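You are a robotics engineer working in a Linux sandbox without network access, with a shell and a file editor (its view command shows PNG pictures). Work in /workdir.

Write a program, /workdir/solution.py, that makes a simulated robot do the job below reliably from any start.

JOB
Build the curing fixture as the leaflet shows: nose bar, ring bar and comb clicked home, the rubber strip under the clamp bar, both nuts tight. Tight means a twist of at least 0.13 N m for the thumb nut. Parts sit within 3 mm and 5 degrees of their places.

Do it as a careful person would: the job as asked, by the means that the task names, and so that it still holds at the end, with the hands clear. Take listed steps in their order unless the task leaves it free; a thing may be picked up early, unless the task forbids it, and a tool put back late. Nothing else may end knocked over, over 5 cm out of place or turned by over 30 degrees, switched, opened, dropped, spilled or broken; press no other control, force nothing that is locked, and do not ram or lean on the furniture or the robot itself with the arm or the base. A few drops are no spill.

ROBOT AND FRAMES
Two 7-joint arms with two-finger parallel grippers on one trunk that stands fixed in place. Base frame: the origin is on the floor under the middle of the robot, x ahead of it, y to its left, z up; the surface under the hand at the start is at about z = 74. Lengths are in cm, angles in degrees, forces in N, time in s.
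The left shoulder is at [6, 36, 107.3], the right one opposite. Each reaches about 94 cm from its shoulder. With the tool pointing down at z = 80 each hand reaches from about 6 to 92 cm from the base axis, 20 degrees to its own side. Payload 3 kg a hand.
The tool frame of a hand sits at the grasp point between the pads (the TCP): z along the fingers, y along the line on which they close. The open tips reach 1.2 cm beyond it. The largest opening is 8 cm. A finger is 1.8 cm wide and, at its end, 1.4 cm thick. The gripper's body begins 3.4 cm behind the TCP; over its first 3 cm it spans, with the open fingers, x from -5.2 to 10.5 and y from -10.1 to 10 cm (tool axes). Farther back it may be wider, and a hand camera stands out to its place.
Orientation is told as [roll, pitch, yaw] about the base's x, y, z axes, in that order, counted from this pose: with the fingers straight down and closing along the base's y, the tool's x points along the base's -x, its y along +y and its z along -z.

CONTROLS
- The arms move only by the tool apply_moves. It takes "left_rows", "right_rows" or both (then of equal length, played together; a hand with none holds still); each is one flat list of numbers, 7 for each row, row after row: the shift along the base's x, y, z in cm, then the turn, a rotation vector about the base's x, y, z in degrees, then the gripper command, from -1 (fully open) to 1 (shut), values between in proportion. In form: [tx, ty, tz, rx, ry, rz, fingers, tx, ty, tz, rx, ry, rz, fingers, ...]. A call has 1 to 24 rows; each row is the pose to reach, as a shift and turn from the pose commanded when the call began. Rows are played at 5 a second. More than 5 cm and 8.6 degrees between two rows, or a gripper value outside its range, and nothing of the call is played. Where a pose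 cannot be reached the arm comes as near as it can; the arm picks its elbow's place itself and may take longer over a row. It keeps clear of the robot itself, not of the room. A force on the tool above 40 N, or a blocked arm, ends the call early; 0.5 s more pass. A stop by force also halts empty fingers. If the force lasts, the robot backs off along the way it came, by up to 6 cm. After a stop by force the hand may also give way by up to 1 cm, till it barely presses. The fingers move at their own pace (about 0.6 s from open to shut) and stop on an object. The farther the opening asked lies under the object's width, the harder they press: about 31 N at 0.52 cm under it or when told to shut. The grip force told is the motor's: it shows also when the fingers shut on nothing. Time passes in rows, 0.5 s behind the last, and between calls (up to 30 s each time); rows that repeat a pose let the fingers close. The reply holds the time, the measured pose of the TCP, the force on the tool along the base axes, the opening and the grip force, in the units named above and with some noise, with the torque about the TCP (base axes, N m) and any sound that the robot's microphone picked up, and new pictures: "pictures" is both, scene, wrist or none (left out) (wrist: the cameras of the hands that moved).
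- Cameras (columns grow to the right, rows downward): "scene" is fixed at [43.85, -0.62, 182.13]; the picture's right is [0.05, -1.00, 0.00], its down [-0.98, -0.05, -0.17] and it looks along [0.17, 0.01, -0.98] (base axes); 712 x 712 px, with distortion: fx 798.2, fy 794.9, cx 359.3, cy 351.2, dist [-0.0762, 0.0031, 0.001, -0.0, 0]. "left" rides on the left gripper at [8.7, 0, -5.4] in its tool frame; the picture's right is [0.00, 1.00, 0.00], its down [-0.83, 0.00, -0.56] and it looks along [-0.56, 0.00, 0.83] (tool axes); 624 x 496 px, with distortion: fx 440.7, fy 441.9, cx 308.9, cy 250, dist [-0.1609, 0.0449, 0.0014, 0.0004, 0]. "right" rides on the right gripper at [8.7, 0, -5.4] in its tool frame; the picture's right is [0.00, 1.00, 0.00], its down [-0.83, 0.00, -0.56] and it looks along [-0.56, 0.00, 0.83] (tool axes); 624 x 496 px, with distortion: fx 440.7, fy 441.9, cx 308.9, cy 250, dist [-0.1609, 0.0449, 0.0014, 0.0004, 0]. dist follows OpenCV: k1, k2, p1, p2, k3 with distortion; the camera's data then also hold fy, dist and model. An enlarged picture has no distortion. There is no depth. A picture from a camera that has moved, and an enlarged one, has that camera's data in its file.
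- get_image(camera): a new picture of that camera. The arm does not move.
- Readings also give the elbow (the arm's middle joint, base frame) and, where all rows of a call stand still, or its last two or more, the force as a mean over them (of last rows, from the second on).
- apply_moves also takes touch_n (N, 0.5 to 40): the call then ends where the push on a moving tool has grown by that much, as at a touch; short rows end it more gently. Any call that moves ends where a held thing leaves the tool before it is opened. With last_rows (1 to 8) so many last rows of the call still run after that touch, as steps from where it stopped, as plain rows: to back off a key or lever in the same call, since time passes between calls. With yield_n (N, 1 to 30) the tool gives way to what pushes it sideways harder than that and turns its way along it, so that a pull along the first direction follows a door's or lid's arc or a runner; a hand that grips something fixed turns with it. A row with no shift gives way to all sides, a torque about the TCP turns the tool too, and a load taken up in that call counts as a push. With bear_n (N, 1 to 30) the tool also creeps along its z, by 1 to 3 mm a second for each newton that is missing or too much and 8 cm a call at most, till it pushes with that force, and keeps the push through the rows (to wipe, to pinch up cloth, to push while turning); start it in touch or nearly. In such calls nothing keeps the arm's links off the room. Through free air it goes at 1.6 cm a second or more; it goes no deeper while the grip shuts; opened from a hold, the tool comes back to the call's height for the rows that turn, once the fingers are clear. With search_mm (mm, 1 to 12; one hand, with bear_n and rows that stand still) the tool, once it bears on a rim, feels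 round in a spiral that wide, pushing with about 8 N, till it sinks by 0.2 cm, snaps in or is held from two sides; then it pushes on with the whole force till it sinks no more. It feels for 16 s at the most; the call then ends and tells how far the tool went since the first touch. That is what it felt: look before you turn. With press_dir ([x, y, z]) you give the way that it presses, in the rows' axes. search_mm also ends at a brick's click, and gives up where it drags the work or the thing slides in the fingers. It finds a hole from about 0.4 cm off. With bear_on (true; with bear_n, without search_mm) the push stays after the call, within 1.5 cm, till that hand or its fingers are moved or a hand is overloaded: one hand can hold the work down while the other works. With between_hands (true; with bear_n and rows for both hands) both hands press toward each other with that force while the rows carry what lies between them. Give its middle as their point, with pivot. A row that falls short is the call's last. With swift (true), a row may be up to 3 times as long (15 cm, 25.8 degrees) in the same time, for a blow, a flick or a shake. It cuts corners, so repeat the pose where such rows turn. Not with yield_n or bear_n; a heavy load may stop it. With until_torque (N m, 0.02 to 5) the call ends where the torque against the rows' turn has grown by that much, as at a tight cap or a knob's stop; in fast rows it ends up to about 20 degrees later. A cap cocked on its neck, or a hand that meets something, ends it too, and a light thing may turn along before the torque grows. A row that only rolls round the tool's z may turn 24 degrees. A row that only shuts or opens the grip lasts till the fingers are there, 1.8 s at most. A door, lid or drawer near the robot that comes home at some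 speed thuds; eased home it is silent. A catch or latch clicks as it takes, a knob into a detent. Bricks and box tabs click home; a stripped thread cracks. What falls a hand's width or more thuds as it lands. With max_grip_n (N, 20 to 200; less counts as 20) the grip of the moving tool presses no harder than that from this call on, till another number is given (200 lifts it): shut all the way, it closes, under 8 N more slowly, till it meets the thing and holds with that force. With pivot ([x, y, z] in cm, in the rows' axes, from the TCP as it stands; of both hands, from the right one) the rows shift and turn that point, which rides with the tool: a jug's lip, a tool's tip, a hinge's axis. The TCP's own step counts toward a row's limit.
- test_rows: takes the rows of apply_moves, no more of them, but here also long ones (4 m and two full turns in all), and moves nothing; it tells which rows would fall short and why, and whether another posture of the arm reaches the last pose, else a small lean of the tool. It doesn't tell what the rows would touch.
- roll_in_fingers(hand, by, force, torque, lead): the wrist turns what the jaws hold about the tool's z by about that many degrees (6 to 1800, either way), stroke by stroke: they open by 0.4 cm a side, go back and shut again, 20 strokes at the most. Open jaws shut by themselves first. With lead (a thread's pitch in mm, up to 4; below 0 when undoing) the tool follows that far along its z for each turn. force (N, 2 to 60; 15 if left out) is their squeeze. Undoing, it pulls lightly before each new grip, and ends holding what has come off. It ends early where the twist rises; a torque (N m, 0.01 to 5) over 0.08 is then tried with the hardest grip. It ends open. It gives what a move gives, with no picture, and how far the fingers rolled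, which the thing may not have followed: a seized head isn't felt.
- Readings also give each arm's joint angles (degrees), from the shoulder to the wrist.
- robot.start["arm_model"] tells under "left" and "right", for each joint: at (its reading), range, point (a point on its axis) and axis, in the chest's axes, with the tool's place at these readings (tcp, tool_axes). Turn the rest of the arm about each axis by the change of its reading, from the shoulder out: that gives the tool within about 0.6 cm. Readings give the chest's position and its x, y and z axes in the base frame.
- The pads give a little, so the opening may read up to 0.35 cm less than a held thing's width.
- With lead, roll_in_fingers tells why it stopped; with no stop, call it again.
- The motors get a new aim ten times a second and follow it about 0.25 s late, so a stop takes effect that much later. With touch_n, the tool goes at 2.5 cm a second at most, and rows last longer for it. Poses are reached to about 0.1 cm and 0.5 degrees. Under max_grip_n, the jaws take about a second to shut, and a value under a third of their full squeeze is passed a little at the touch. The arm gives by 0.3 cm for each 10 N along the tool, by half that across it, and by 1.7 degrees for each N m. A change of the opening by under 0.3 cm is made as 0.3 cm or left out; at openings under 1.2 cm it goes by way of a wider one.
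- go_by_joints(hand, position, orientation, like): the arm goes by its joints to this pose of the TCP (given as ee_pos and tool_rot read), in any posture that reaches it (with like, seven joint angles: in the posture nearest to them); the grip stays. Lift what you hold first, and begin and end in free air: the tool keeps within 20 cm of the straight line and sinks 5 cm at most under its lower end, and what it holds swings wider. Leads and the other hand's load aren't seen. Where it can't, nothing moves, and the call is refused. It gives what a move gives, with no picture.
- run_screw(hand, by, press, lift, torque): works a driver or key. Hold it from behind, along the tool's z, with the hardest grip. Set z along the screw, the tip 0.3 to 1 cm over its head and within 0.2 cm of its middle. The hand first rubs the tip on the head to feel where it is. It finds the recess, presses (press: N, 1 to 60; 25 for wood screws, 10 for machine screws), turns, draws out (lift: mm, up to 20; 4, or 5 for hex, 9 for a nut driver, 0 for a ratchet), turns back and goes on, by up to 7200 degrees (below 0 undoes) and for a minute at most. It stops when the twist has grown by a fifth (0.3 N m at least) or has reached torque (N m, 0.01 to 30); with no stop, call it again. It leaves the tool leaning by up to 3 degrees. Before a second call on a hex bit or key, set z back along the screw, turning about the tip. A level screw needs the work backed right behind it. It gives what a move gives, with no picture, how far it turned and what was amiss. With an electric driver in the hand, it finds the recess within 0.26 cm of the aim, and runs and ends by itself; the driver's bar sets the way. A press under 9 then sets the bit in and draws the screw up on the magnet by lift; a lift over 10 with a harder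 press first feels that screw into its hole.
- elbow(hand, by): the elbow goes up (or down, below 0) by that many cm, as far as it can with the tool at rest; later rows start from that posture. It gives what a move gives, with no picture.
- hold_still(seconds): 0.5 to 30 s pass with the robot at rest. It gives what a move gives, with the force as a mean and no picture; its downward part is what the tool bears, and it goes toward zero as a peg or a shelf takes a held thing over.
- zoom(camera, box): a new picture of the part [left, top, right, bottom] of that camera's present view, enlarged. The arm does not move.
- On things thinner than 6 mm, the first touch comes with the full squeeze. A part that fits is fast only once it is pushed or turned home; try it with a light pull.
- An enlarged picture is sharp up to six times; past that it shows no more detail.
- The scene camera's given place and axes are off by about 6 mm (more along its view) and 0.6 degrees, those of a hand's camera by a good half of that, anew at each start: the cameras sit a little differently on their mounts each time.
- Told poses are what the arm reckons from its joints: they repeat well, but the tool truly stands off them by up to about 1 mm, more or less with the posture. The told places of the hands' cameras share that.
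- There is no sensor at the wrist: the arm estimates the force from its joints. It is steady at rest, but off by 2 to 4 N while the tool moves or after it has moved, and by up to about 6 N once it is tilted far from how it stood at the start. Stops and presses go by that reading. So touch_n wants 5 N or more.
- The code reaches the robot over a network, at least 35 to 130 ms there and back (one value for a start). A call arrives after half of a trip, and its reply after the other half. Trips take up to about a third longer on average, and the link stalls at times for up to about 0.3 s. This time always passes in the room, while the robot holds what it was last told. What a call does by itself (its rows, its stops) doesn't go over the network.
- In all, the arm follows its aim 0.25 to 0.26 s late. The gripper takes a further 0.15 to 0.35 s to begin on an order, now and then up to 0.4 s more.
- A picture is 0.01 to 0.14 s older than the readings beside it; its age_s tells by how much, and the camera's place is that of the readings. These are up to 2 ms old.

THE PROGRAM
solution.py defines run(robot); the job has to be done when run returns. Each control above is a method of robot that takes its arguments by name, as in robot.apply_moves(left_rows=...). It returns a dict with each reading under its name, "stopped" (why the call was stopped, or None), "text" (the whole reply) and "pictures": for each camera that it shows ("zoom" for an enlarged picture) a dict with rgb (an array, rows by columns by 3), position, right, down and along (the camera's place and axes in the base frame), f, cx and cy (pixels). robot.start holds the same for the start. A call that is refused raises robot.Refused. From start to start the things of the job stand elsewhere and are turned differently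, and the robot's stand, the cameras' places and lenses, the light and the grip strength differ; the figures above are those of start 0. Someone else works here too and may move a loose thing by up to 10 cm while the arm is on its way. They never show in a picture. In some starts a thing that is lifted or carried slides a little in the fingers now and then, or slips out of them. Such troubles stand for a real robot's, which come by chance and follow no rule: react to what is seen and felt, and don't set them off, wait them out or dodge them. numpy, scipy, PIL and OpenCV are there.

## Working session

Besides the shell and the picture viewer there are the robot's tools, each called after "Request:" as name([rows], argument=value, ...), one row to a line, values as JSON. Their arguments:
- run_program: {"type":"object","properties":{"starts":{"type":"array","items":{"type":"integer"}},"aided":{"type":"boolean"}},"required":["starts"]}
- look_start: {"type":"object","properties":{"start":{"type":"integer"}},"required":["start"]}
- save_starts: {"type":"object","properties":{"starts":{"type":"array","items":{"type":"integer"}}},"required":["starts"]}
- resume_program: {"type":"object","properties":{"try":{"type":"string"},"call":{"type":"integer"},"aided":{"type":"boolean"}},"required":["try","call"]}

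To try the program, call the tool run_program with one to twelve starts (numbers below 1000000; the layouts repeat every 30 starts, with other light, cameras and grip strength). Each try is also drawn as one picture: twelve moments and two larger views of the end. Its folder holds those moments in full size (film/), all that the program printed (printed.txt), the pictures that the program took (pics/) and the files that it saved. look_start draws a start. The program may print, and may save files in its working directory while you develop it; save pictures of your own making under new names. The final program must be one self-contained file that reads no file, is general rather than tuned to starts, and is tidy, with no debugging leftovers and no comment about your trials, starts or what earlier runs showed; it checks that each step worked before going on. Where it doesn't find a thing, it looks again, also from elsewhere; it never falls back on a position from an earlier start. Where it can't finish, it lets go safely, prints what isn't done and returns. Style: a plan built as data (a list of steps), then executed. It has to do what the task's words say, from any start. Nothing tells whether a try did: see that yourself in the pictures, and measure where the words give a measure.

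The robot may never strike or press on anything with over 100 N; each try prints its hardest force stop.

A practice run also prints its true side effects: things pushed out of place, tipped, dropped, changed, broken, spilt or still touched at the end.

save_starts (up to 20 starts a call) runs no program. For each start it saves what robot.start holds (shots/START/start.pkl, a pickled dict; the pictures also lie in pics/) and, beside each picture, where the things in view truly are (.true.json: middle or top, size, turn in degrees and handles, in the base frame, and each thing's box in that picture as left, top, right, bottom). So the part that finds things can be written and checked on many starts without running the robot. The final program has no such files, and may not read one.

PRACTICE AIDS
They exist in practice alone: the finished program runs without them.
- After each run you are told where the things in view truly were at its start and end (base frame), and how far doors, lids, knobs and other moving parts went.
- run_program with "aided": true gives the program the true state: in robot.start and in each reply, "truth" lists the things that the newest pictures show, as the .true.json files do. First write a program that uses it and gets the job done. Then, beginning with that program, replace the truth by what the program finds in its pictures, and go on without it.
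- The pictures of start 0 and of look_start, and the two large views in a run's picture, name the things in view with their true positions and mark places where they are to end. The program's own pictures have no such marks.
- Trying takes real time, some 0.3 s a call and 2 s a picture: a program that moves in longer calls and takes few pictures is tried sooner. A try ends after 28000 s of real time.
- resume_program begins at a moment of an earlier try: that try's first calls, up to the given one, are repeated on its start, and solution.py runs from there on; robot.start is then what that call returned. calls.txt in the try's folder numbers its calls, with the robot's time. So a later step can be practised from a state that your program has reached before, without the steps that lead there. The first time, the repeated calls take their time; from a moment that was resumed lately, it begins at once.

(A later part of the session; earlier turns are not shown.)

```bash
cd /workdir; cat src/g_handle.py
```

```text
# ---------------------------------------------------------------- handling loose things

WORK_SITE = np.array([49.0, 0.0])   # where both hands work at ease
LOOK_HEIGHT = 8.5                   # of the hand over its grip, for a close look
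LEANS = (0, 15, -15, 24, -28, -38, -46)     # of the tool, toward its camera
FINGER_ROOM = 1.4                   # by which the fingers open wider than a thing
PUSH_GAP = 0.55                     # between the fingers and a thing, before a push
DRAG = {"bear_n": 7, "press_dir": [0, 0, -1]}   # how the fingers bear on a thing that they draw along
PAD_POINTS = box_points((-0.8, 0, -0.7), (0.8, 0, 1.1), 0.2)


def grip_pose(thing, yaw=0, lean=0):
    """The tool's pose in the frame of the thing that it takes; deep where that grip is not the one to build with."""
    deep = thing.kind is not PLATE and (lean or thing.roll or thing.fallen)
    height = (0.25 if deep else thing.kind.grip_height) - thing.size[2] / 2
    return shift(0, POCKET_Y * (thing.kind is PLATE), height) @ turn(z=yaw) @ shift(x=lean / 60) @ leaning(lean)


def set_down_lean(thing, pose):
    """The tool's lean that best levels a thing held at this pose, or stands a nut up; and the tilt that is left."""
    up = (pose @ turn(x=thing.roll * (thing.kind is NUT)))[:3, 2]
    lean = np.clip(np.degrees(np.arctan2(-up[0], -up[2])), min(LEANS), max(LEANS))
    return lean, np.degrees(np.arccos(np.clip(leaning(lean)[2, :3] @ up, -1, 1)))


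def bites(thing, tool):
    """Whether enough of a pad lies against the thing's side; a nut's side touches it along a line."""
    points = carry(inverse(thing.pose @ turn(x=thing.roll)) @ tool, PAD_POINTS)
    if thing.kind is NUT:
        return np.sum((np.hypot(*points.T[:2]) < 0.15) & (np.abs(points[:, 2] - 0.2) < 0.45)) >= 3
    return np.sum(np.all(np.abs(points) < np.divide(thing.kind.size, 2), axis=1)) >= 6


def grips(thing):
    """The ways to take a thing, each (cost, pose of the tool).

    A nut that is not upright is taken with a steep lean, so that leaning the other way tips it up by a quarter turn.
    """
    yaws, places = (0, 180), [0]
    if thing.kind is NUT:
        yaws = range(0, 360, 20) if thing.round and thing.pose[2, 2] > 0.98 else (90, 270)
    elif thing.kind is not PLATE:
        ends = [thing.size[0] / 2 + beyond for beyond in (-0.3, 0.45) if thing.fallen]
        places += [side * along for along in (1.5, 2.8, 3.6, *ends) for side in (-1, 1)]
    raises = [0] if thing.kind is PLATE else np.arange(0, thing.size[2], 0.25)
    for yaw, along, lean, higher in itertools.product(yaws, places, LEANS, raises):
        spot = thing.pose @ shift(along)
        tool = level(spot, spot[2, 3] + higher) @ grip_pose(thing, yaw, lean)
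        if bites(thing, tool):
            tilt = set_down_lean(thing, inverse(tool) @ thing.pose)[1] if thing.kind is NUT else 0
            yield 10 * bool(along or lean) + abs(along) + abs(lean + 13) / 6 + 8 * higher + tilt, tool


def pushes(thing, side, along):
    """The ways to set the shut fingers behind a thing, to push it toward this side of its own; each (cost, tool)."""
    middle = thing.pose @ shift(along)
    start = level(middle, max(middle[2, 3] - (0.5 if thing.kind is PLATE else 0.25), BENCH + 0.35)) @ turn(z=side)
    asides, raises = ((0, -0.9, 0.9), np.arange(0, thing.size[2] / 2, 0.3)) if thing.fallen else ([0], [0])
    fingers, solids = outline(0.0)[len(HAND_POINTS):], thing.shape.placed_solids(thing.pose)
    for yaw, lean, aside, higher in itertools.product(range(0, 360, 45 if thing.fallen else 15), LEANS, asides, raises):
        tool = start @ shift(-20, aside, higher) @ turn(z=yaw) @ leaning(lean)
        gap = first_hits(carry(tool, fingers), start[:3, 0], solids).min()
        if gap < 20:
            cost = abs(wrap(yaw, 90)) / 12 + abs(lean) / 8 + 3 * abs(aside) + 4 * higher
            yield cost, shift(*(gap - PUSH_GAP) * start[:3, 0]) @ tool


def drags(thing):
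    """The ways to set the shut fingers over a thing, to draw it along by its top; each (cost, tool)."""
    top = thing.pose @ shift(z=thing.size[2] / 2 + PUSH_GAP)
    for yaw, lean in itertools.product(range(0, 360, 15), LEANS):
        yield abs(lean) / 8, top @ turn(z=yaw) @ shift(0.7 * np.sign(lean)) @ leaning(lean)


def shoved(thing, along, way):
    """Where a thing ends that is pushed this way; pushed off its middle, it swings about a point on the other side."""
    if not along:
        return shift(*way) @ thing.pose
    pivot = thing.pose @ shift(-thing.size[0] ** 2 / 12 / along)
    x, y, _ = carry(inverse(pivot), carry(thing.pose, (along, 0, 0)) + way)
    return pivot @ turn(z=np.degrees(np.arctan(y / x))) @ inverse(pivot) @ thing.pose


def strain(hand, tool):
    return abs(swivel(hand, tool)) / 60 + max(0, stretch(hand, tool) - 55) / 5 + max(0, 15 - wrist_bend(hand, tool)) / 8


def crowding(hand, tool, wall):
    """How near a pose brings the arm to a wall on the right: by its wrist, or by a lean that swings its elbow out."""
    return 5 * max(0, wall + 16 - carry(tool, WRIST)[1]) + 6 * max(0, tool[1, 2]) * (hand == "right")


@dataclass
class Push:
    thing: Thing
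    way: np.ndarray
    end: np.ndarray     # the pose that the thing should have afterwards
    by_top: bool
    hand: str
    tool: np.ndarray


class Obstacles:
    """What a hand has to keep clear of: the surroundings, and these things with a margin round them."""

    def __init__(self, surroundings, things, margin):
        solids = solids_of(things)
        self.surroundings = surroundings
        self.frames = np.reshape([inverse(pose) for pose, _ in solids], (-1, 4, 4))
        self.halves = np.reshape([half + (margin, margin, 0.1) for _, half in solids], (-1, 1, 3))

    def clear(self, points, tool):
        """Whether no point of the hand lies in or under anything."""
        if headroom(self.surroundings, points, tool) < 0.1:
            return False
        frames, low = self.frames @ tool, points[carry(tool, points)[:, 2] < BENCH + 9]
        local = low @ frames[:, :3, :3].transpose(0, 2, 1) + frames[:, None, :3, 3]
        local[..., :2] = np.abs(local[..., :2])
        return not np.all(local < self.halves, axis=2).any()

    def admit(self, points, tool):
        """Whether the hand can come down to this pose."""
        return all(self.clear(points, tool @ shift(z=-back)) for back in (0, 1, 3, LOOK_HEIGHT))


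def fit_across(view, load, pose, reaches):
    """The pose of a held thing, corrected at its height only."""
    return fit_pose([view], load.shape, pose, [0.5, 0.1, 0, 0, 0, not load.round], reaches=reaches)


def fit_freely(view, load, pose):
    """The pose that a held thing seems to have, with the play that the fingers leave it."""
    spread = [0.3, 0.03, 0.3, 0.5, 2, 0.3 * (not load.round)]
    return fit_pose([view], load.shape, pose, spread, reaches=(0.08, 0.05, 0.05))


def fit_held(view, load, expected, leeway):
    """The pose of a thing that has just been taken, the pose that it seems to have, and how well that fits.

    Its height is known but for the leeway. Teeth and stripes let a fit catch beside the true place.
    """
    nudges, fits = grid(x=(0.6, 0.04), y=(0.28, 0.04), z=(leeway, 0.04)), []
    starts = [fit_across(view, load, expected @ shift(along), (0.25, 0.15)) for along in (0, 0.25, -0.25)]
    for start in starts + [search_pose([view], load.shape, expected, nudges, 0.04)]:
        pose = fit_across(view, load, start, (0.08, 0.05))
        seen = fit_freely(view, load, pose)
        fits.append((pose, seen, support([view], load.shape, seen) - 0.05 * bool(fits)))
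    return max(fits, key=lambda fit: fit[2])


def held_squarely(load):
    return load.sure and abs(load.pose[0, 3]) < 0.7 and load.pose[2, 2] < -0.9985


class Handler(Workplace):
    """Picks things up, turns them over and puts them down."""

    def __init__(self, robot):
        super().__init__(robot)
        self.site = shift(*WORK_SITE)   # where the plate is to stand
        self.failed = []                # poses of the tool at which a grip or a push came to nothing

    def holder(self):
        return next((hand for hand in HANDS if self.arms.load[hand]), None)

    def effort(self, hand, tool):
        """What speaks against a pose of the tool: the arm's strain, and earlier failures there."""
        return strain(hand, tool) + 6 * sum(np.abs(tool - pose).max() < 0.3 for pose in self.failed)

    def cheapest(self, options, fits, hands=HANDS):
        """Of the options, each (cost, tool), the cheapest that fits and is within reach, as (hand, tool)."""
        least, choice, wall = np.inf, None, self.bench.right_end()
        for cost, tool in sorted(options, key=lambda option: option[0]):
            if cost < least and fits(tool):
                for hand in hands:
                    total = cost + self.effort(hand, tool) + crowding(hand, tool, wall)
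                    if total < least and comfortable(hand, tool):
                        least, choice = total, (hand, tool)
        return choice

    def choose_grip(self, thing, others):
        """The hand, the tool's pose and the opening to take a thing with; a tight fit only where no other will do."""
        surroundings, options = self.bench.surroundings(), list(grips(thing))
        for margin, play in ((0.55, FINGER_ROOM), (0.15, 0.8), (0.05, 0.4))[:2 + thing.fallen]:
            obstacles = Obstacles(surroundings, others, margin)
            points = np.vstack([outline(thing.width + play), outline(thing.width)[len(HAND_POINTS):]])
            if choice := self.cheapest(options, lambda tool: obstacles.admit(points, tool)):
                return *choice, thing.width + play
        return None

    def approach(self, thing, hand, tool, opening):
        """Has a close look at the thing and goes down to the tool's pose beside it; gives that in the thing's frame."""
        arms = self.arms
        if thing.round and not thing.fallen:
            thing.pose = shift(*thing.pose[:3, 3]) @ turn(z=heading(tool @ DOWN))
        grip = inverse(thing.pose) @ tool
        arms.asked[hand] = 8.0
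        self.travel(hand, tool @ shift(z=-LOOK_HEIGHT))
        if not thing.fallen:
            view = arms.look(hand, corners(thing.pose, thing.size / 2 + 1.6))
            self.sight(view, thing, 1.2)
            rival = thing.kind in (COMB, NUT) and identify(view, list(postures(thing.kind, thing.pose)))
            unlike = rival and (rival.roll != thing.roll or difference(rival.pose, thing.pose)[1] > 20)
            if unlike and rival.score > thing.score:
                self.bench.note(rival)
                raise Trouble(f"the {thing.kind.name} lies otherwise than it seemed from afar")
        thing.sure = False
        arms.asked[hand] = opening
        arms.move(hand, thing.pose @ grip @ shift(z=-3), step=1.5)
        arms.descend(hand, thing.pose @ grip)
        arms.settle(hand, thing.pose @ grip)
        return grip

    def pick(self, *things):
        """Lifts the first of the things that the fingers get at, or else makes room; fallen parts go first."""
        things = self.bench.fallen_parts() or things
        for thing in things:
            if choice := self.choose_grip(thing, self.bench.others(thing)):
                hand, tool, _ = choice
                self.failed.append(tool)
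                self.take(hand, thing, self.approach(thing, *choice))
                self.failed.pop()
                self.bench.remove(thing)
                return self.arms.rise(hand, 2.5)
        self.make_room(things[0])

    def take(self, hand, thing, grip, leeway=0.0):
        """Shuts the fingers, which centre the thing, and notes how it sits between them."""
        arms = self.arms
        if thing.fallen:
            arms.grip(hand, max(thing.size[1:]), under=1.4)
        else:
            arms.grip(hand, thing.width)
        tool = arms.pose(hand)
        pose = at_height(tool @ inverse(grip), thing.pose[2, 3])
        load = arms.load[hand] = Thing(thing.kind, inverse(tool) @ pose, thing.roll, mounted=thing.mounted, sure=False)
        if thing.fallen or (thing.kind is NUT and thing.roll):
            return
        view = arms.look(hand)
        pose, seen, score = fit_held(view, load, pose, leeway)
        load.pose, load.in_view = inverse(tool) @ pose, (inverse(view.pose) @ pose, inverse(view.pose) @ seen)
        load.sure = score > GOOD_FIT
        if load.kind.striped and load.roll % 180 == 0:
            load.roll = 0 if shows_stripes(view, load.size, seen) else 180

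    def sight_load(self, hand, view):
        """Corrects the pose of the load from a view; raises where it has slid too far in the fingers."""
        load, tool = self.arms.load[hand], self.arms.pose(hand)
        pose, first_seen = (view.pose @ pose for pose in load.in_view)
        sunk = search_pose([view], load.shape, first_seen @ shift(z=-0.4), grid(z=(0.4, 0.03)), 0.03)
        fits = [fit_freely(view, load, start) for start in (first_seen, sunk)]
        stayed, slid = (support([view], load.shape, fit) for fit in fits)
        seen = fits[int(slid > stayed + 0.05)]
        if np.any(np.abs(offset(first_seen, seen)[::2]) > (0.1, 0.15, 1.5)):
            pose = seen @ inverse(first_seen) @ pose
        load.pose = inverse(tool) @ fit_across(view, load, pose, (0.08, 0.05))
        load.sure = max(stayed, slid) > GOOD_FIT
        if not held_squarely(load):
            raise Trouble(f"the {load.kind.name} has slid in the fingers")

    def free_spot(self, hand, keep_free):
        """A pose of the tool that sets its load down flat in the open, where either hand can take it again."""
        arms = self.arms
        load = arms.load[hand]
        room, from_tall = (field[::8, ::8] for field in self.bench.room(self.bench.things()))
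        spots = GROUND[::8, ::8, :2]
        from_hand, from_site, from_plate = (np.linalg.norm(spots - place, axis=2)
                                            for place in (arms.aim[hand][:2, 3], WORK_SITE, keep_free))
        cost = (from_hand / 10 + from_site / 5
                + 2 * np.maximum(0, 18 - from_plate) + np.maximum(0, 16 - from_tall) + 3 * np.maximum(0, 7 - room))
        cost[(room < load.size[0] / 2 + 0.8) | (from_plate < 15)] = np.inf
        leant = leaning(set_down_lean(load, load.pose)[0])
        opening = arms.opening(hand) + FINGER_ROOM
        points, obstacles = outline(opening, load), Obstacles(self.bench.surroundings(), self.bench.things(), 0.55)
        lowest = min(carry(leant, points)[:, 2].min(), -0.3)
        leant = shift(*-(leant @ load.pose)[:2, 3], BENCH - lowest) @ leant
        best = zip(*np.unravel_index(np.argsort(cost, axis=None)[:40], cost.shape))
        options = [(cost[index], shift(*spots[index]) @ turn(z=yaw) @ leant)
                   for index in best if cost[index] < np.inf for yaw in range(0, 360, 30)]
        choice = self.cheapest(options, lambda tool: obstacles.admit(points, shift(z=0.2) @ tool), [hand])
        if not choice:
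            raise Trouble(f"there is no free spot for the {load.kind.name}")
        return choice[1]

    def put_down(self, hand, tool):
        """Lowers the load toward this pose of the tool till it touches the bench, and lets go."""
        arms = self.arms
        self.travel(hand, shift(z=2.5) @ tool)
        arms.move(hand, shift(z=-0.15) @ tool, step=0.3, touch_n=8)
        thing = arms.release(hand, FINGER_ROOM)
        thing.pose, thing.sure = level(thing.pose, thing.resting_height), thing.sure and thing.pose[2, 2] > 0.99
        self.bench.note(thing)
        arms.rise(hand, 4)

    def put_aside(self, hand, keep_free=None):
        keep_free = self.plate().pose[:2, 3] if keep_free is None else keep_free
        self.put_down(hand, self.free_spot(hand, keep_free))

    def open_pushes(self, pushed):
        """The pushes on a thing that run into nothing, best first."""
        bench, points, margin = self.bench, outline(0.0), 0.05 if pushed.fallen else 0.35
        surroundings, others = bench.surroundings(), bench.others(pushed)
        around, at_start = Obstacles(surroundings, others, margin), Obstacles(surroundings, bench.things(), margin)
        foot = BENCH + 2 if pushed.kind is PLATE else corners(pushed.pose, pushed.size / 2)[:, 2].min()
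        blocked = bench.unsafe() | (stacked(surroundings, others, margin - 0.05) > foot + 0.3)
        is_bar = pushed.kind not in (NUT, PLATE)
        places = [(side, 0) for side in range(0, 360, 30 if pushed.kind is NUT else 90)]
        places += itertools.product((90, 270), (-2.8, 2.8) * is_bar)
        options = []
        for side, along in places:
            starts = [start for start in pushes(pushed, side, along) if at_start.admit(points, start[1])]
            end_on = is_bar and side % 180 == 0
            slants = (0,) if pushed.kind is NUT or along or end_on else (0, -25, 25)
            lengths = (2, 3.5) if along else (1, 2, 4, 7, 10) if pushed.fallen else (3, 6, 10)
            for slant, length in itertools.product(slants, lengths):
                way = length * turn(z=heading(pushed.pose) + side + slant)[:3, 0]
                options.append((3 * end_on + abs(slant) / 10 + abs(length - 6) / 2, along, way, False, starts))
        if is_bar and not pushed.fallen:
            starts = [start for start in drags(pushed) if at_start.admit(points, start[1])]
            options += [(8, 0, 6 * turn(z=angle)[:3, 0], True, starts) for angle in range(0, 360, 30)]
        options.sort(key=lambda option: option[0] + apart(shoved(pushed, *option[1:3]), shift(*WORK_SITE)) / 4)
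        for _, along, way, by_top, starts in options:
            path = [way * share for share in np.linspace(0, 1.1, 8)]
            overlaps = [np.sum(blocked & footprint(shoved(pushed, along, step), pushed.size / 2)) for step in path]
            if max(overlaps) < overlaps[0] + 5 and (choice := self.cheapest(
                    starts, lambda tool: all(around.clear(points, shift(*step) @ tool) for step in path))):
                yield Push(pushed, way, shoved(pushed, along, way), by_top, *choice)

    def choose_push(self, thing):
        """A push on the thing or a neighbour after which it can be gripped, or else one that brings it nearer."""
        near = sorted(self.bench.things(), key=lambda each: apart(each.pose, thing.pose))
        site, nearer = shift(*WORK_SITE), []
        on_plate = thing.pose[2, 3] > BENCH + PLATE_HEIGHT
        for pushed in [thing] if on_plate else [each for each in near if apart(each.pose, thing.pose) < 14]:
            for push in self.open_pushes(pushed):
                moved = replace(pushed, pose=push.end)
                others = [moved if each is pushed else each for each in self.bench.others(thing)]
                if self.choose_grip(moved if pushed is thing else thing, others):
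                    return push
                if on_plate or (pushed.kind is not PLATE and apart(push.end, site) < apart(pushed.pose, site) - 0.3):
                    nearer.append(push)
        if not nearer:
            raise Trouble(f"the fingers do not get at the {thing.kind.name}")
        return nearer[0]

    def make_room(self, thing):
        """Pushes a thing that cannot be gripped where it lies, or its neighbour, into the open with the finger tips."""
        arms = self.arms
        try:
            push = self.choose_push(thing)
            hand, gap = push.hand, PUSH_GAP * unit(push.way)
            self.failed.append(push.tool)
            self.approach(push.thing, hand, push.tool, 0.0)
            push.thing.pose = push.end
            if push.by_top:
                arms.play(hand, [arms.aim[hand]] * 8, **DRAG)
                arms.move(hand, shift(*push.way) @ arms.aim[hand], step=0.3, **DRAG)
            else:
                arms.move(hand, shift(*push.way + gap) @ arms.aim[hand], step=0.5, touch_n=12)
                arms.move(hand, shift(*-gap) @ arms.aim[hand])
            arms.rise(hand, 5)
        finally:
            thing.sure = False

    def searches(self, kind):
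        """When all looking has failed, the plate is pushed aside: the part may have slid under it."""
        yield from super().searches(kind)
        if kind is not PLATE:
            place = self.plate().pose[:2, 3]
            yield self.make_room, [Thing(kind, shift(*place, BENCH + kind.size[2] / 2), fallen=True)]
            yield self.look_over, place
            yield self.trace, (kind, *place)

    def roll_over(self, hand):
        """Turns the load a quarter about its length: the other hand takes its end, rolls, and gives it back."""
        arms, helper, side = self.arms, other(hand), SIDE[hand]
        load = arms.load[hand]
        self.travel(hand, shift(47, self.plate().pose[1, 3] + 20 * side, 92.5) @ turn(z=-90 * side) @ DOWN)
        self.sight_load(hand, arms.look(hand))
        middle = carry(arms.pose(hand), load.pose[:3, 3])
        end = shift(*middle) @ shift(y=-side * (load.size[0] / 2 - 0.4)) @ turn(x=90 * side) @ DOWN
        arms.asked[helper] = load.size[2] + 1.9
        elbow_in = shift(56, -26 * side, 92) @ DOWN     # by way of this pose the helper's elbow does not swing out
        self.travel(helper, elbow_in, alone=False)
        self.travel(helper, end @ shift(z=-8), alone=False)
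        try:
            arms.move(helper, end @ shift(z=-3))
            arms.descend(helper, end)
            arms.settle(helper, end)
            arms.grip(helper, load.size[2])
            part = arms.release(hand, 2.3)
            quarter = 90 if part.roll < 0 else -90
            rolled = end @ turn(z=quarter * np.sign(part.pose[:3, 0] @ end[:3, 2]))
            part.roll = int(wrap(part.roll + quarter))
            arms.load[helper] = Thing(part.kind, inverse(rolled) @ part.pose, part.roll, sure=False)
            arms.move(helper, rolled)
            view = arms.look(hand)
            hiding = finger_solids(arms.pose(helper), arms.opening(helper))
            part.pose = fit_pose([view], part.shape, part.pose, [0.2, 0.2, 0.2, 1, 1, 1], hiding)
            part.pose = level(part.pose, part.pose[2, 3])
            grip = grip_pose(part, 0 if part.pose[:3, 0] @ arms.aim[hand][:3, 0] < 0 else 180)
            arms.settle(hand, part.pose @ grip)
            self.take(hand, part, grip, leeway=0.36)
            arms.load[helper] = None
        finally:
            if not arms.load[helper]:
                arms.set_fingers(helper, 3.5)
            arms.move(helper, arms.aim[helper] @ shift(z=-9), end @ shift(z=-9))
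            self.travel(helper, elbow_in, alone=False)

    def fetch(self, kind):
        """Ends with one hand holding a part of this kind upright by its middle, and tells which."""
        for _ in range(12):
            hand = self.holder()
            load = hand and self.arms.load[hand]
            if not load:
                self.pick(*self.locate(kind))
            elif load.kind is not kind or not held_squarely(load):
                self.put_aside(hand)
            elif load.roll:
                self.roll_over(hand)
            else:
                return hand
        raise Trouble(f"the {kind.name} cannot be got into a good grip")

    def choose_site(self):
        """Where the plate should stand, and the parts that lie in its way there."""
        plate, parts = self.bench.plate, self.bench.parts
        room, from_tall = self.bench.room([])
        spots = GROUND[..., :2]
        farther = np.max([np.linalg.norm(spots - shoulder(hand)[:2], axis=2) for hand in HANDS], axis=0)
        outside = np.maximum(0, np.abs(spots - (51, 0)) - (5, 9)).sum(2) + np.maximum(0, farther - 62)
        cost = (np.linalg.norm(spots - WORK_SITE, axis=2) / 4 + 5 * outside
                + 3 * np.maximum(0, 19 - from_tall) + 10 * np.maximum(0, 9.5 - room))
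        body = np.ones(np.int32(plate.size[:2] / CELL) | 1, np.uint8)
        gaps = [distance_to(cv2.dilate(np.uint8(footprint(part.pose, part.size / 2)), body) > 0) for part in parts]
        for gap in gaps:
            cost += 6 * (gap < 3) + np.maximum(0, 7 - gap) / 3
        best = np.unravel_index(cost.argmin(), cost.shape)
        site = shift(*spots[best], plate.resting_height)
        return site, [part for part, gap in zip(parts, gaps) if gap[best] < 3]

    def place_plate(self):
        """Stands the plate square before the robot, where both hands get at it from all sides."""
        for _ in range(16):
            hand = self.holder()
            load = hand and self.arms.load[hand]
            if not load:
                for kind in KINDS:
                    self.locate(kind)
                plate = self.plate()
                self.site, in_the_way = self.choose_site()
                placed = apart(plate.pose, self.site) < 3 and abs(wrap(heading(plate.pose), 180)) < 20
                if placed and not self.bench.fallen_parts():
                    return
                self.pick(*in_the_way or [plate])
            elif load.kind is PLATE:
                tools = [self.site @ turn(z=yaw) @ inverse(load.pose) for yaw in (0, 180)]
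                self.put_down(hand, min(tools, key=lambda tool: strain(hand, tool)))
            else:
                self.put_aside(hand, self.site[:2, 3])
        raise Trouble("the plate cannot be brought to a free place")
```

```bash
cd /workdir; cat src/h_job.py; cat w/dev.py w/build.sh w/resume_fresh.py w/resume_t.py w/lib.py
```

```text
# ---------------------------------------------------------------- the job

CLICK_FORCE = 33.0      # the most that a part is pressed with
HOLD_FORCE = 12.0       # with which the plate is held down
STROKE = 56             # of a twist, in degrees: more than from one corner of a nut's knurl to the next
KNURL_RISE = 0.05       # the knurl forces slipping fingers apart by more than this
ATTEMPTS = 12


class Job(Handler):
    """The steps of the leaflet."""

    def over_seat(self, seat, foot, grip, hands=HANDS):
        """The hand, and the tool's pose on the plate, for a part at this height over its seat."""
        plate = self.plate()
        if seat.kind is NUT:
            toward_middle = np.degrees(np.arctan2(seat.y, seat.x))
            yaws = [toward_middle + swing for swing in (0, -30, 30, -60, 60, -90, 90)]
        else:
            yaws = [0, 180]
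        options = [(k / 4 * (seat.kind is NUT), hand, plate.pose @ seat.pose(foot) @ turn(z=yaw) @ grip)
                   for hand in hands for k, yaw in enumerate(yaws)]
        _, hand, tool = min(options, key=lambda option: option[0] + strain(*option[1:]))
        return hand, inverse(plate.pose) @ tool

    def mount(self, seat):
        """Lays a part at its seat, as often as it takes till it is seen to sit there."""
        bench = self.bench
        for _ in range(6):
            if seat in bench.mounted:
                return
            place = self.plate().pose @ seat.pose(seat.laid)
            near = [part for part in bench.of_kind(seat.kind) if apart(part.pose, place) < 4 and not part.fallen]
            snapped_in = seat in CLICK_SEATS[:self.arms.latched]
            if near and not self.holder() and (snapped_in or self.sits(seat)):
                bench.remove(near[0])
                bench.mounted.append(seat)
            else:
                self.lay(seat)
        if seat not in bench.mounted:
            raise Trouble(f"the {seat.kind.name} does not sit at its place")

    def doubt(self, seat, why):
        """Counts a part as loose again: the next attempt looks at a nut anew, and lays any other part anew."""
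        stuck = seat.kind is not NUT
        self.bench.mounted.remove(seat)
        self.bench.note(Thing(seat.kind, self.plate().pose @ seat.pose(seat.laid), sure=stuck, fallen=stuck))
        raise Trouble(f"the {seat.kind.name} {why}")

    def lay(self, seat):
        """Lays a part onto its pins or studs, or into its pocket."""
        arms = self.arms
        hand = self.fetch(seat.kind)
        load = arms.load[hand]
        _, tool = self.over_seat(seat, seat.laid, inverse(load.pose), [hand])
        part, mouth = tool @ load.pose, seat.mouth - seat.laid
        self.travel(hand, self.plate().pose @ shift(z=mouth + 0.9) @ tool)
        for _ in range(2):
            view = arms.look(hand)
            self.sight_load(hand, view)
            goal = self.sight_plate(hand, view) @ part @ inverse(load.pose)
            arms.settle(hand, shift(z=mouth + 0.25) @ goal)
        self.lower(hand, goal, mouth)
        arms.rise(hand, 0.025 * max(0, arms.push(hand)) + seat.drop)
        self.bench.note(replace(arms.release(hand, 0.38), sure=False))
        arms.rise(hand, 3)

    def lower(self, hand, goal, mouth):
        """Lets the load sink to the goal under a light push, feeling for the way in if it sits on the rim."""
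        arms, searched = self.arms, False
        close, latched = min(0.25, mouth / 2), arms.latched
        for _ in range(6):
            before = arms.pose(hand)[2, 3] - goal[2, 3]
            arms.play(hand, [arms.aim[hand]] * int(5 + 4 * before), bear_n=10)
            left = arms.pose(hand)[2, 3] - goal[2, 3]
            if left > close and before - left < 0.1 and not searched and arms.latched <= latched:
                arms.play(hand, [arms.aim[hand]] * 3, bear_n=10, search_mm=3)
                left, searched = arms.pose(hand)[2, 3] - goal[2, 3], True
            if left < close or arms.latched > latched:
                return
        arms.load[hand].sure = False
        raise Trouble(f"the {arms.load[hand].kind.name} does not go in")

    def sight_seat(self, hand, seat):
        """Looks at a seat; gives the plate's pose and the height of its part's foot, or None if none sits there."""
        view, shape = self.arms.look(hand), seat.kind.shape
        plate = self.sight_plate(hand, view)
        expected = plate @ seat.pose((seat.foot + seat.laid) / 2)
        if seat.kind is NUT:
            start = search_pose([view], shape, expected, grid(z=(0.4, 0.04)), 0.05)
            spread = [0.01, 0.01, 0.3, 0.1, 0.1, 0]
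        else:
            start, spread = expected, [0.1, 0.1, 0.1, 0.5, 1, 1]
        pocket = PLATE.shape.placed_solids(plate, -0.03) if seat.kind is COMB else ()
        seen = fit_pose([view], shape, start, spread, pocket, (0.12, 0.08, 0.05))
        miss, foot = offset(expected, seen), (inverse(plate) @ seen)[2, 3] - seat.kind.size[2] / 2
        square = np.abs(miss[:2]).max() < 0.25 and np.abs(miss[3:]).max() < 3
        in_place = square and seat.foot - 0.2 < foot < seat.laid + 0.2
        alike = shows_colour(view, seat.kind, seen, self.bench.own_tint[hand])
        return plate, foot if in_place and alike and support([view], shape, seen, pocket) > 0.55 else None

    def sits(self, seat):
        """Whether a part is seen to sit at its seat, from above or else from aside."""
        lower_hand = min(HANDS, key=lambda hand: apart(self.arms.aim[hand], self.plate().pose))
        for swing in (0, 40):
            hand, tool = self.over_seat(seat, seat.laid, shift(z=6) @ turn(z=swing) @ DOWN, [lower_hand])
            self.arms.asked[hand] = 8.0
            self.travel(hand, self.plate().pose @ tool)
            if self.sight_seat(hand, seat)[1] is not None:
                return True
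        return False

    def click(self, seat):
        """Presses this part home, and the earlier ones again where a catch was heard to let go."""
        self.mount(seat)
        due = CLICK_SEATS[:CLICK_SEATS.index(seat) + 1]
        for each in due[min(self.arms.latched, len(due) - 1):] + due:
            if self.arms.latched < len(due):
                self.press(each)
        if self.arms.latched < len(due):
            self.doubt(seat, "has not clicked")

    def press(self, seat):
        """Presses on a part with the shut fingers till it is heard to snap in."""
        arms = self.arms
        hand, tool = self.over_seat(seat, seat.foot, shift(z=seat.kind.size[2] / 2) @ leaning(0))
        self.travel(hand, self.plate().pose @ shift(z=4) @ tool)
        top = self.sight_plate(hand, arms.look(hand)) @ tool
        arms.asked[hand] = 0.0
        arms.bear_down(hand, top, CLICK_FORCE)
        arms.rise(hand, 4)

    def run_down(self, seat):
        """Spins a nut down its stud till it nearly bears on the clamp bar."""
        arms = self.arms
        self.mount(seat)
        for _ in range(6):
            hand, tool = self.over_seat(seat, seat.foot, grip_pose(Thing(NUT, np.eye(4))))
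            arms.asked[hand] = 8.0
            self.travel(hand, self.plate().pose @ shift(z=4) @ tool)
            plate, foot = self.sight_seat(hand, seat)
            if foot is None:
                self.doubt(seat, "is not on its stud")
            if foot < seat.foot + 0.04:
                return
            tool = plate @ shift(z=foot - seat.foot) @ tool
            arms.asked[hand] = NUT.size[1] + 0.9
            arms.move(hand, shift(z=2) @ tool, step=0.7)
            arms.descend(hand, tool)
            arms.settle(hand, tool)
            turns = min((foot - seat.foot) / THREAD_PITCH, 5)
            reply = arms.spin(hand, by=360 * turns, force=15, torque=0.1, lead=10 * THREAD_PITCH)
            if foot - reply["fingers rolled"] / 360 * THREAD_PITCH < seat.foot + (0.1 if reply["stopped"] else 0.02):
                return
        raise Trouble("the thumb nut does not run down")

    def stance(self, seat):
        """The hand to twist a nut with, its pose on the plate, and that of the other hand on the nose bar."""
        plate, nut, options = self.plate().pose, seat.pose(seat.foot), []
        for x, lean in itertools.product((-3, 0, 3), (30, 22)):
            rest = shift(x, NOSE_SEAT.y, NOSE_SEAT.foot + NOSE_BAR.size[2])
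            yaw = np.degrees(np.arctan2(*(rest - nut)[1::-1, 3]))
            hand = "left" if (plate @ (nut - rest))[1, 3] > 0 else "right"
            grip, press = nut @ grip_pose(Thing(NUT, np.eye(4)), yaw), rest @ turn(z=yaw + 180) @ leaning(lean)
            cost = (30 - lean) / 4 - (plate @ rest)[0, 3] / 3 + self.effort(other(hand), plate @ press)
            options.append((cost, hand, grip, press))
        return min(options, key=lambda option: option[0])[1:]

    def tighten(self, seat):
        """One hand holds the plate down by the nose bar while the other twists the nut."""
        arms, plate = self.arms, self.plate()
        hand, grip, press = self.stance(seat)
        helper = other(hand)
        self.failed.append(plate.pose @ press)
        arms.asked[hand], arms.asked[helper] = 8.0, 0.0
        self.travel(hand, plate.pose @ shift(z=4) @ grip)
        self.travel(helper, plate.pose @ shift(z=4) @ press, alone=False)
        try:
            arms.bear_down(helper, self.sight_plate(hand, arms.look(hand)) @ press, 0.6 * HOLD_FORCE)
            arms.play(helper, [arms.aim[helper]] * 5, bear_n=HOLD_FORCE, bear_on=True, press_dir=[0, 0, -1])
            pose = self.sight_plate(hand, arms.look(hand))
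            arms.asked[hand] = NUT.size[1] + 0.9
            arms.move(hand, pose @ shift(z=2) @ grip, step=0.7)
            arms.descend(hand, pose @ grip)
            self.twist(hand, pose @ grip @ turn(z=-STROKE / 2))
            self.failed.pop()
        finally:
            arms.set_fingers(hand, NUT.size[1] + 0.9)
            arms.rise(hand, 5)
            arms.rise(helper, 5)
            self.park(helper)

    def twist(self, hand, start):
        """Stroke by stroke, till the hardest grip slips round the nut twice running.

        That takes about 0.2 N m, well over what the job asks. The told torque is too rough to go by.
        """
        arms, withstood = self.arms, 0
        for _ in range(24):
            arms.settle(hand, start)
            if arms.push(other(hand)) < HOLD_FORCE / 2:
                raise Trouble("the plate is not held down")
            arms.grip(hand, NUT.size[1])
            openings = [arms.opening(hand)]
            for angle in range(8, STROKE + 1, 8):
                arms.move(hand, start @ turn(z=angle))
                openings.append(arms.opening(hand))
            slipped = np.max(openings - np.minimum.accumulate(openings)) > KNURL_RISE
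            withstood = withstood + 1 if slipped else 0
            if withstood == 2:
                return
            arms.set_fingers(hand, NUT.size[1] + 0.9)
        raise Trouble("the thumb nut does not get tight")

    def clear_hands(self):
        for hand in HANDS:
            self.park(hand)

    def recover(self):
        """Lets go of what is not meant to be held, lifts the hands and doubts the plate's place."""
        arms = self.arms
        while arms.dropped:
            lost = arms.dropped.pop()
            self.bench.note(replace(lost, pose=level(lost.pose, lost.resting_height), sure=False))
        for hand in HANDS:
            if not arms.load[hand] and arms.asked[hand] < arms.opening(hand) - 0.3:
                arms.set_fingers(hand, arms.opening(hand) + 0.6)
            arms.aim[hand] = arms.pose(hand)
            if arms.aim[hand][2, 3] < BENCH + 10:
                arms.rise(hand, 5)
        for hand in sorted(HANDS, key=lambda hand: arms.aim[hand][2, 2], reverse=True):
            self.park(hand)
        if self.bench.plate:
            self.bench.plate.sure = False

    def carry_out(self, action, arguments):
        """Tries a step till it has worked, and else gives its last trouble; a fit to nothing raises ValueError."""
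        trouble = None
        for _ in range(ATTEMPTS):
            try:
                if trouble:
                    self.recover()
                action(self, *arguments)
                return None
            except (Trouble, self.arms.robot.Refused, ValueError) as error:
                trouble = error
                print(f"  {trouble}")
        return trouble

    def leave_safely(self):
        self.recover()
        while hand := self.holder():
            self.put_down(hand, self.free_spot(hand, self.site[:2, 3]))
        self.clear_hands()


PLAN = [
    ("find the plate and the parts", Job.survey),
    ("stand the plate where both hands reach it", Job.place_plate),
    ("check the left camera against the plate", Job.calibrate, "left"),
    ("check the right camera against the plate", Job.calibrate, "right"),
    ("lay the nose bar on its pins", Job.mount, NOSE_SEAT),
    ("click the nose bar home", Job.click, NOSE_SEAT),
    ("lay the ring bar on its pins", Job.mount, RING_SEAT),
    ("click the ring bar home", Job.click, RING_SEAT),
    ("stand the comb in its pocket", Job.mount, COMB_SEAT),
    ("click the comb home", Job.click, COMB_SEAT),
    ("lay the rubber strip over the studs", Job.mount, STRIP_SEAT),
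    ("lay the clamp bar on the strip", Job.mount, CLAMP_SEAT),
    ("set the first nut on its stud", Job.mount, NUT_SEATS[0]),
    ("run the first nut down", Job.run_down, NUT_SEATS[0]),
    ("set the second nut on its stud", Job.mount, NUT_SEATS[1]),
    ("run the second nut down", Job.run_down, NUT_SEATS[1]),
    ("tighten the first nut", Job.tighten, NUT_SEATS[0]),
    ("tighten the second nut", Job.tighten, NUT_SEATS[1]),
    ("try the first nut again", Job.tighten, NUT_SEATS[0]),
    ("make sure that all catches still hold", Job.click, COMB_SEAT),
    ("take the hands clear", Job.clear_hands),
]


def run(robot):
    job = Job(robot)
    for number, (name, action, *arguments) in enumerate(PLAN):
        print(name)
        trouble = job.carry_out(action, arguments)
        if trouble:
            job.carry_out(Job.leave_safely, ())
            print(f"Stopped: {trouble}. Not done: " + "; ".join(step[0] for step in PLAN[number:]))
            return
    print("The fixture is built.")

# ---- development only
import pickle, time as _time, traceback
np.set_printoptions(precision=2, suppress=True, linewidth=190)
def six(p): return np.r_[p[:3,3],rotation_vector(p)]
def xyh(p): return f"({p[0,3]:.2f},{p[1,3]:.2f},{p[2,3]:.2f} h{heading(p):.1f})"
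def overlay(v,items,scale=1.0,within=0.045):
    im=cv2.resize(v.rgb,None,fx=scale,fy=scale,interpolation=cv2.INTER_CUBIC)
    for s,pose,bl in items:
        m=match_edges(v,s,pose,within,bl)
        if m:
            u=v.project(carry(pose,m.points)); ok=m.found&(np.abs(m.misses(pose))<np.maximum(within,1/m.scale))
            for a,o in zip(u,ok): cv2.circle(im,tuple(int(round(((k+.5)*scale-.5)*16)) for k in a),14,(0,255,255) if o else (255,0,0),-1,cv2.LINE_AA,4)
    return im
_odd={}; _n=[0]; _J=[None]; _calls=[0]
def save(tag,v,items):
    _n[0]+=1; cv2.imwrite(f'o{_n[0]:03d}_{tag}.jpg',overlay(v,items)[...,::-1]); return f'o{_n[0]:03d}'
_log=open('log.txt','w'); _print=print
def log(*a): _print(f"  [{_J[0].arms.reading['time']:.0f}s #{_calls[0]}]",*a,file=_log,flush=True)
def print(*a):
    _print(*a,file=_log,flush=True)
    if str(a[0]).startswith((' ','Stopped','The fix')): _print(f"[{_J[0].arms.reading['time']:.0f}s #{_calls[0]}]",*a)
def wrapm(cls,name,after=None,before=None):
    f=getattr(cls,name)
    def g(self,*a,**k):
        c=before(self,*a,**k) if before else None
        r=None
        try:
            r=f(self,*a,**k); return r
        finally:
            if after: after(self,r,c,*a,**k)
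    g.__name__=name; setattr(cls,name,g)
def _init(self,r,c,robot): _J[0]=self
wrapm(Workplace,'__init__',_init)
def _call(self,r,c,control,**k):
    _calls[0]+=1
    if r and 'leant' in r['text']: print(' LEANT',[l for l in r['text'].split('\n') if 'leant' in l])
    if r and 'left_elbow' in r:
        for h in HANDS:
            q=r[h+'_joint angles']
            if (abs(r[h+'_elbow'][1])>42 or max(abs(q[0]),abs(q[2]))>75 or abs(q[4])>140) and _odd.get(h)!=round(q[0]/5): _odd[h]=round(q[0]/5); log('POSTURE',h,q,r[h+'_elbow'],r[h+'_ee_pos'])
    if control=='go_by_joints': log('UNWOUND',k['hand'],r and r[k['hand']+'_joint angles'])
    if r and 'until_torque' not in k and (r.get('stopped') or r.get('heard') or 'bear_n' in k or control=='roll_in_fingers'):
        h=k.get('hand') or ('left' if 'left_rows' in k else 'right')
        log(control,h,{a:b for a,b in k.items() if not a.endswith('rows')},'pos',r.get(h+'_ee_pos'),'F',r.get(h+'_force'),'w',r.get(h+'_width'),r.get('fingers rolled') or '',r.get('heard') or '',(r.get('stopped') or '')[:90])
wrapm(Arms,'call',_call)
_sc=[None]; _stripe=shows_stripes; _ff=fit_freely
def fit_freely(view,load,pose):
    r=_ff(view,load,pose); _sc[0]=round(float(_stripe(view,load.size,r)),3); return r
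def _sight(self,r,c,view,thing,span,blockers=()):
    log('sight',thing.kind.name,thing.roll,f'{thing.score:.2f}',xyh(thing.pose),'moved',offset(c,thing.pose)[[0,1,5]],save(thing.kind.name.split()[0],view,[(thing.shape,thing.pose,blockers)]))
wrapm(Workplace,'sight',_sight,lambda s,view,thing,*a:thing.pose.copy())
def _note(self,r,c,thing): log('note',thing.kind.name,thing.roll,f'{thing.score:.2f}',xyh(thing.pose),thing.sure)
wrapm(Bench,'note',_note)
def _take(self,r,c,hand,thing,grip,leeway=0):
    l=self.arms.load[hand]
    if l: log('take',hand,l.kind.name,'w',self.arms.opening(hand),'pose',six(DOWN@l.pose),'seen-pose',l.in_view and offset(*l.in_view),l.sure,_sups[-4:],'roll',l.roll,'stripes',_sc[0])
wrapm(Handler,'take',_take)
def _sl(self,r,c,hand,view):
    l=self.arms.load[hand]; p=self.arms.pose(hand)@l.pose
    log('load',l.kind.name,l.sure,_sups[-2:],'corr',offset(c,l.pose),save('load',view,[(l.shape,p,())]))
wrapm(Handler,'sight_load',_sl,lambda s,hand,view:s.arms.load[hand].pose.copy())
wrapm(Workplace,'calibrate',lambda s,r,c,hand:log('mount',hand,six(s.arms.mount[hand]),xyh(s.bench.plate.pose)))
wrapm(Handler,'approach',None,lambda s,thing,hand,tool,op:log('approach',thing.kind.name,'FALLEN'*thing.fallen,hand,six(inverse(thing.pose)@tool@DOWN),'open',round(op,2),round(swivel(hand,tool)),round(stretch(hand,tool),1)))
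wrapm(Handler,'choose_push',lambda s,r,c,thing:print(' push',thing.kind.name,r and (r.thing.kind.name,r.way[:2],'TOP'*r.by_top,r.hand,xyh(r.thing.pose),xyh(r.end))))
wrapm(Workplace,'look_over',None,lambda s,x,y:log('look_over',round(x),round(y)))
_fv=fit_votes; _last=[None,None]; _ffn=fit_fallen
def fit_votes(*a):
    _last[0]=_fv(*a); return _last[0]
def fit_fallen(*a):
    _last[1]=_ffn(*a); return _last[1]
def _tr(self,r,c,views,kind,x,y):
    (rough,share),(exact,score)=_last; ims=[]; t=fallen(kind,exact,score)
    for v in views:
        im=overlay(v,[(kind.shape,exact,())]); u=v.project(corners(rough,np.divide(kind.size,2)))
        for i,j in itertools.combinations(range(8),2):
            if i^j in(1,2,4): cv2.line(im,tuple(np.int32(u[i])),tuple(np.int32(u[j])),(255,255,0),1,cv2.LINE_AA)
        m=np.int32(np.clip(u.mean(0),200,v.size-200)); ims.append(cv2.resize(im[max(0,m[1]-200):m[1]+200,max(0,m[0]-200):m[0]+200],(400,400)))
    _n[0]+=1; cv2.imwrite(f't{_n[0]:03d}.jpg',np.hstack(ims)[...,::-1])
    pickle.dump(dict(views=[dict(v.__dict__,_smooth={}) for v in views],kind=kind.name,x=x,y=y,bench=c),open(f't{_n[0]:03d}.pkl','wb'))
    print(' trace',kind.name,f'{share:.2f} {score:.2f}',t.roll,xyh(inverse(self.plate.pose)@t.pose),'tilt',t.pose[2,:2],f't{_n[0]:03d}')
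SEATS=[*CLICK_SEATS,STRIP_SEAT,CLAMP_SEAT,*NUT_SEATS]
def _pack(b): return dict(seen=np.packbits(b.seen),bare=np.packbits(b.bare),own=b.own_tint,things=[(t.kind.name,t.pose,t.roll,t.sure) for t in b.things()],mounted=[SEATS.index(s) for s in b.mounted])
wrapm(Bench,'trace',_tr,lambda s,*a:_pack(s))
wrapm(Handler,'choose_site',lambda s,r,c:r and log('site',xyh(r[0]),[p.kind.name for p in r[1]]))
wrapm(Handler,'put_down',None,lambda s,hand,tool:log('put_down',hand,s.arms.load[hand].kind.name,xyh(tool)))
wrapm(Job,'lower',lambda s,r,c,hand,goal,mouth:log('lowered to',offset(goal,s.arms.pose(hand))),lambda s,hand,goal,mouth:log('lower',hand,xyh(goal),'mouth',round(mouth,2)))
_tw=[None]
def _tw0(s,hand,start): _tw[0]=dict(hand=hand,rows=[],all=[])
def _flush():
    t=_tw[0]
    if t and len(t['rows'])>2:
        r=np.array(t['rows']); t['all'].append(r); log('stroke',t['hand'],'w',*np.int32(np.rint(100*r[:,0]-100)),'t',*np.int32(np.rint(100*r[:,1])),'g',r[:,2].mean().round(1),'yaw',(r[-1,3]-r[0,3]).round(1))
    if t: t['rows']=[]
def _tw1(s,r,c,hand,start):
    _flush(); A=_tw[0]['all']; _tw[0]=None
    _print('NUT',len(A),file=_log)
    if len(A): pickle.dump(A,open(f'twist{_calls[0]:04d}.pkl','wb'))
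wrapm(Job,'twist',_tw1,_tw0)
def _pl(s,r,c,hand,poses,**k):
    t=_tw[0]
    if t and hand==t['hand']:
        if s.asked[hand]==0: t['rows'].append((s.opening(hand),s.reading[hand+'_wrist_torque'][2],s.reading[hand+'_grasp_force'],s.reading[hand+'_tool_rot'][2]))
        else: _flush()
wrapm(Arms,'play',_pl)
wrapm(Arms,'bear_down',lambda s,r,c,hand,top,force:log('bear_down',hand,force,s.push(hand),offset(top,s.pose(hand))[:3],s.reading[hand+'_joint angles'],round(wrist_bend(hand,top))))
_sup=support; _sups=[]
def support(*a,**k):
    r=_sup(*a,**k); _sups.append(round(float(r),2)); return r
wrapm(Job,'sight_seat',lambda s,r,c,hand,seat:log('seat',seat.kind.name,'foot',r and r[1] and round(r[1],3),_sups[-1:]))
def _dump(self,r,c,action,arguments):
    a=self.arms
    pickle.dump(dict(_pack(self.bench),mount=a.mount,asked=a.asked,latched=a.latched,calls=_calls[0],aim=a.aim,site=self.site,pics={h:dict(a.robot.start['pictures'][h],rgb=np.zeros((496,624,1),bool)) for h in HANDS}),open(f'state{_calls[0]:04d}.pkl','wb'))
    log('step ended',r or '')
wrapm(Job,'carry_out',_dump)
PLAN=[(n,getattr(Job,a.__name__),*r) for n,a,*r in PLAN]
#!/bin/bash
# usage: build.sh [extra files]
cd /workdir; cat src/*.py "$@" > solution.py; python3 -m py_compile solution.py && wc -l solution.py

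# ---- development only: resume with no knowledge, and stop when the plate stands
_J1=Job.__init__
def _fresh(self,robot):
    robot.start['pictures']={h:robot.get_image(camera=h)['pictures'][h] for h in HANDS}
    _J1(self,robot)
Job.__init__=_fresh

# ---- development only: resume
_J0=Job.__init__
def _resume(self,robot):
    _J0(self,robot); d=pickle.load(open(STATE,'rb')); b,a=self.bench,self.arms; n=MAP_SIZE[0]*MAP_SIZE[1]
    b.seen=np.unpackbits(d['seen'])[:n].reshape(MAP_SIZE).astype(bool); b.bare=np.unpackbits(d['bare'])[:n].reshape(MAP_SIZE).astype(bool); b.own_tint=d['own']
    b.mounted+=[SEATS[k] for k in d['mounted']]; K={k.name:k for k in KINDS}
    for name,pose,roll,sure in d['things']:
        t=Thing(K[name],pose,roll,sure=sure,mounted=b.mounted if name=='plate' else [])
        if name=='plate': b.plate=t
        else: b.parts.append(t)
    a.mount,a.asked,a.latched,a.aim,self.site=d['mount'],d['asked'],d['latched'],d['aim'],d['site']; _calls[0]=d['calls']
    robot.start['pictures']=d['pics']
Job.__init__=_resume
import sys,pickle,json,glob,os,time; sys.path.insert(0,'/workdir/w')
_src=''.join(open(f).read() for f in sorted(glob.glob('/workdir/src/*.py')))
exec(compile(_src,'src','exec'))
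np.set_printoptions(precision=2,suppress=True,linewidth=170)
from mont import mont
KN={'fixture plate':PLATE,'rubber strip':STRIP,'clamp bar':CLAMP_BAR,'slotted nose bar':NOSE_BAR,'brass ring bar':RING_BAR,'cord comb':COMB,'thumb nut':NUT}
def layout(n):
    T=[]
    for f in sorted(glob.glob(f'/workdir/shots/{n}/pics/*.true.json')):
        for t in json.load(open(f))['things']:
            if not any(u['name']==t['name'] and u['centre']==t['centre'] for u in T): T.append(t)
    return T
def load_pic(f):
    d=json.load(open(f[:-4]+'.json')); d['rgb']=cv2.imread(f)[...,::-1].copy(); return d

def load_bench(f):
    d=pickle.load(open(f,'rb')) if isinstance(f,str) else f; b=Bench(); n=MAP_SIZE[0]*MAP_SIZE[1]
    b.seen=np.unpackbits(d['seen'])[:n].reshape(MAP_SIZE).astype(bool); b.bare=np.unpackbits(d['bare'])[:n].reshape(MAP_SIZE).astype(bool); b.own_tint=d['own']
    K={k.name:k for k in KINDS}
    b.mounted+=[[*CLICK_SEATS,STRIP_SEAT,CLAMP_SEAT,*NUT_SEATS][k] for k in d.get('mounted',[])]
    for name,pose,roll,sure in d['things']:
        t=Thing(K[name],pose,roll,sure=sure,mounted=b.mounted if name=='plate' else [])
        if name=='plate': b.plate=t
        else: b.parts.append(t)
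    return b,d
def draw_bench(b,marks=()):
    h=b.heights()-BENCH; im=np.zeros(MAP_SIZE+(3,),np.uint8); im[b.seen]=(90,90,90); im[b.bare]=(60,130,60)
    im[h>.1]=(im[h>.1]*.5+np.c_[np.clip(h[h>.1]*20+60,0,127),np.clip(h[h>.1]*4,0,127),h[h>.1]*0]).astype(np.uint8)
    for p in marks: im[footprint(p,PLATE.size/np.float64(2))&~footprint(p,np.array(PLATE.size)/2-.4)]=255
    return im[::-1,::-1].copy()
def overlay(v,items,scale=1.0,within=0.045):
    im=cv2.resize(v.rgb,None,fx=scale,fy=scale,interpolation=cv2.INTER_CUBIC)
    for s,pose,bl in items:
        m=match_edges(v,s,pose,within,bl)
        if m:
            u=v.project(carry(pose,m.points)); ok=m.found&(np.abs(m.misses(pose))<np.maximum(within,1.4/m.scale))
            for a,o in zip(u,ok): cv2.circle(im,tuple(int(round(((k+.5)*scale-.5)*16)) for k in a),20,(0,255,255) if o else (255,0,0),-1,cv2.LINE_AA,4)
    return im
def pic_of(run,call):
    d=f'/workdir/runs/{run}/'; takers=[l for l in open(d+'calls.txt') if 'get_image' in l or 'zoom' in l]
    fs=[f for f in sorted(glob.glob(d+'pics/*.png')) if not f.split('/')[-1].startswith('000')]
    return fs[max(i for i,l in enumerate(takers) if int(l.split()[0])<=call)]
```

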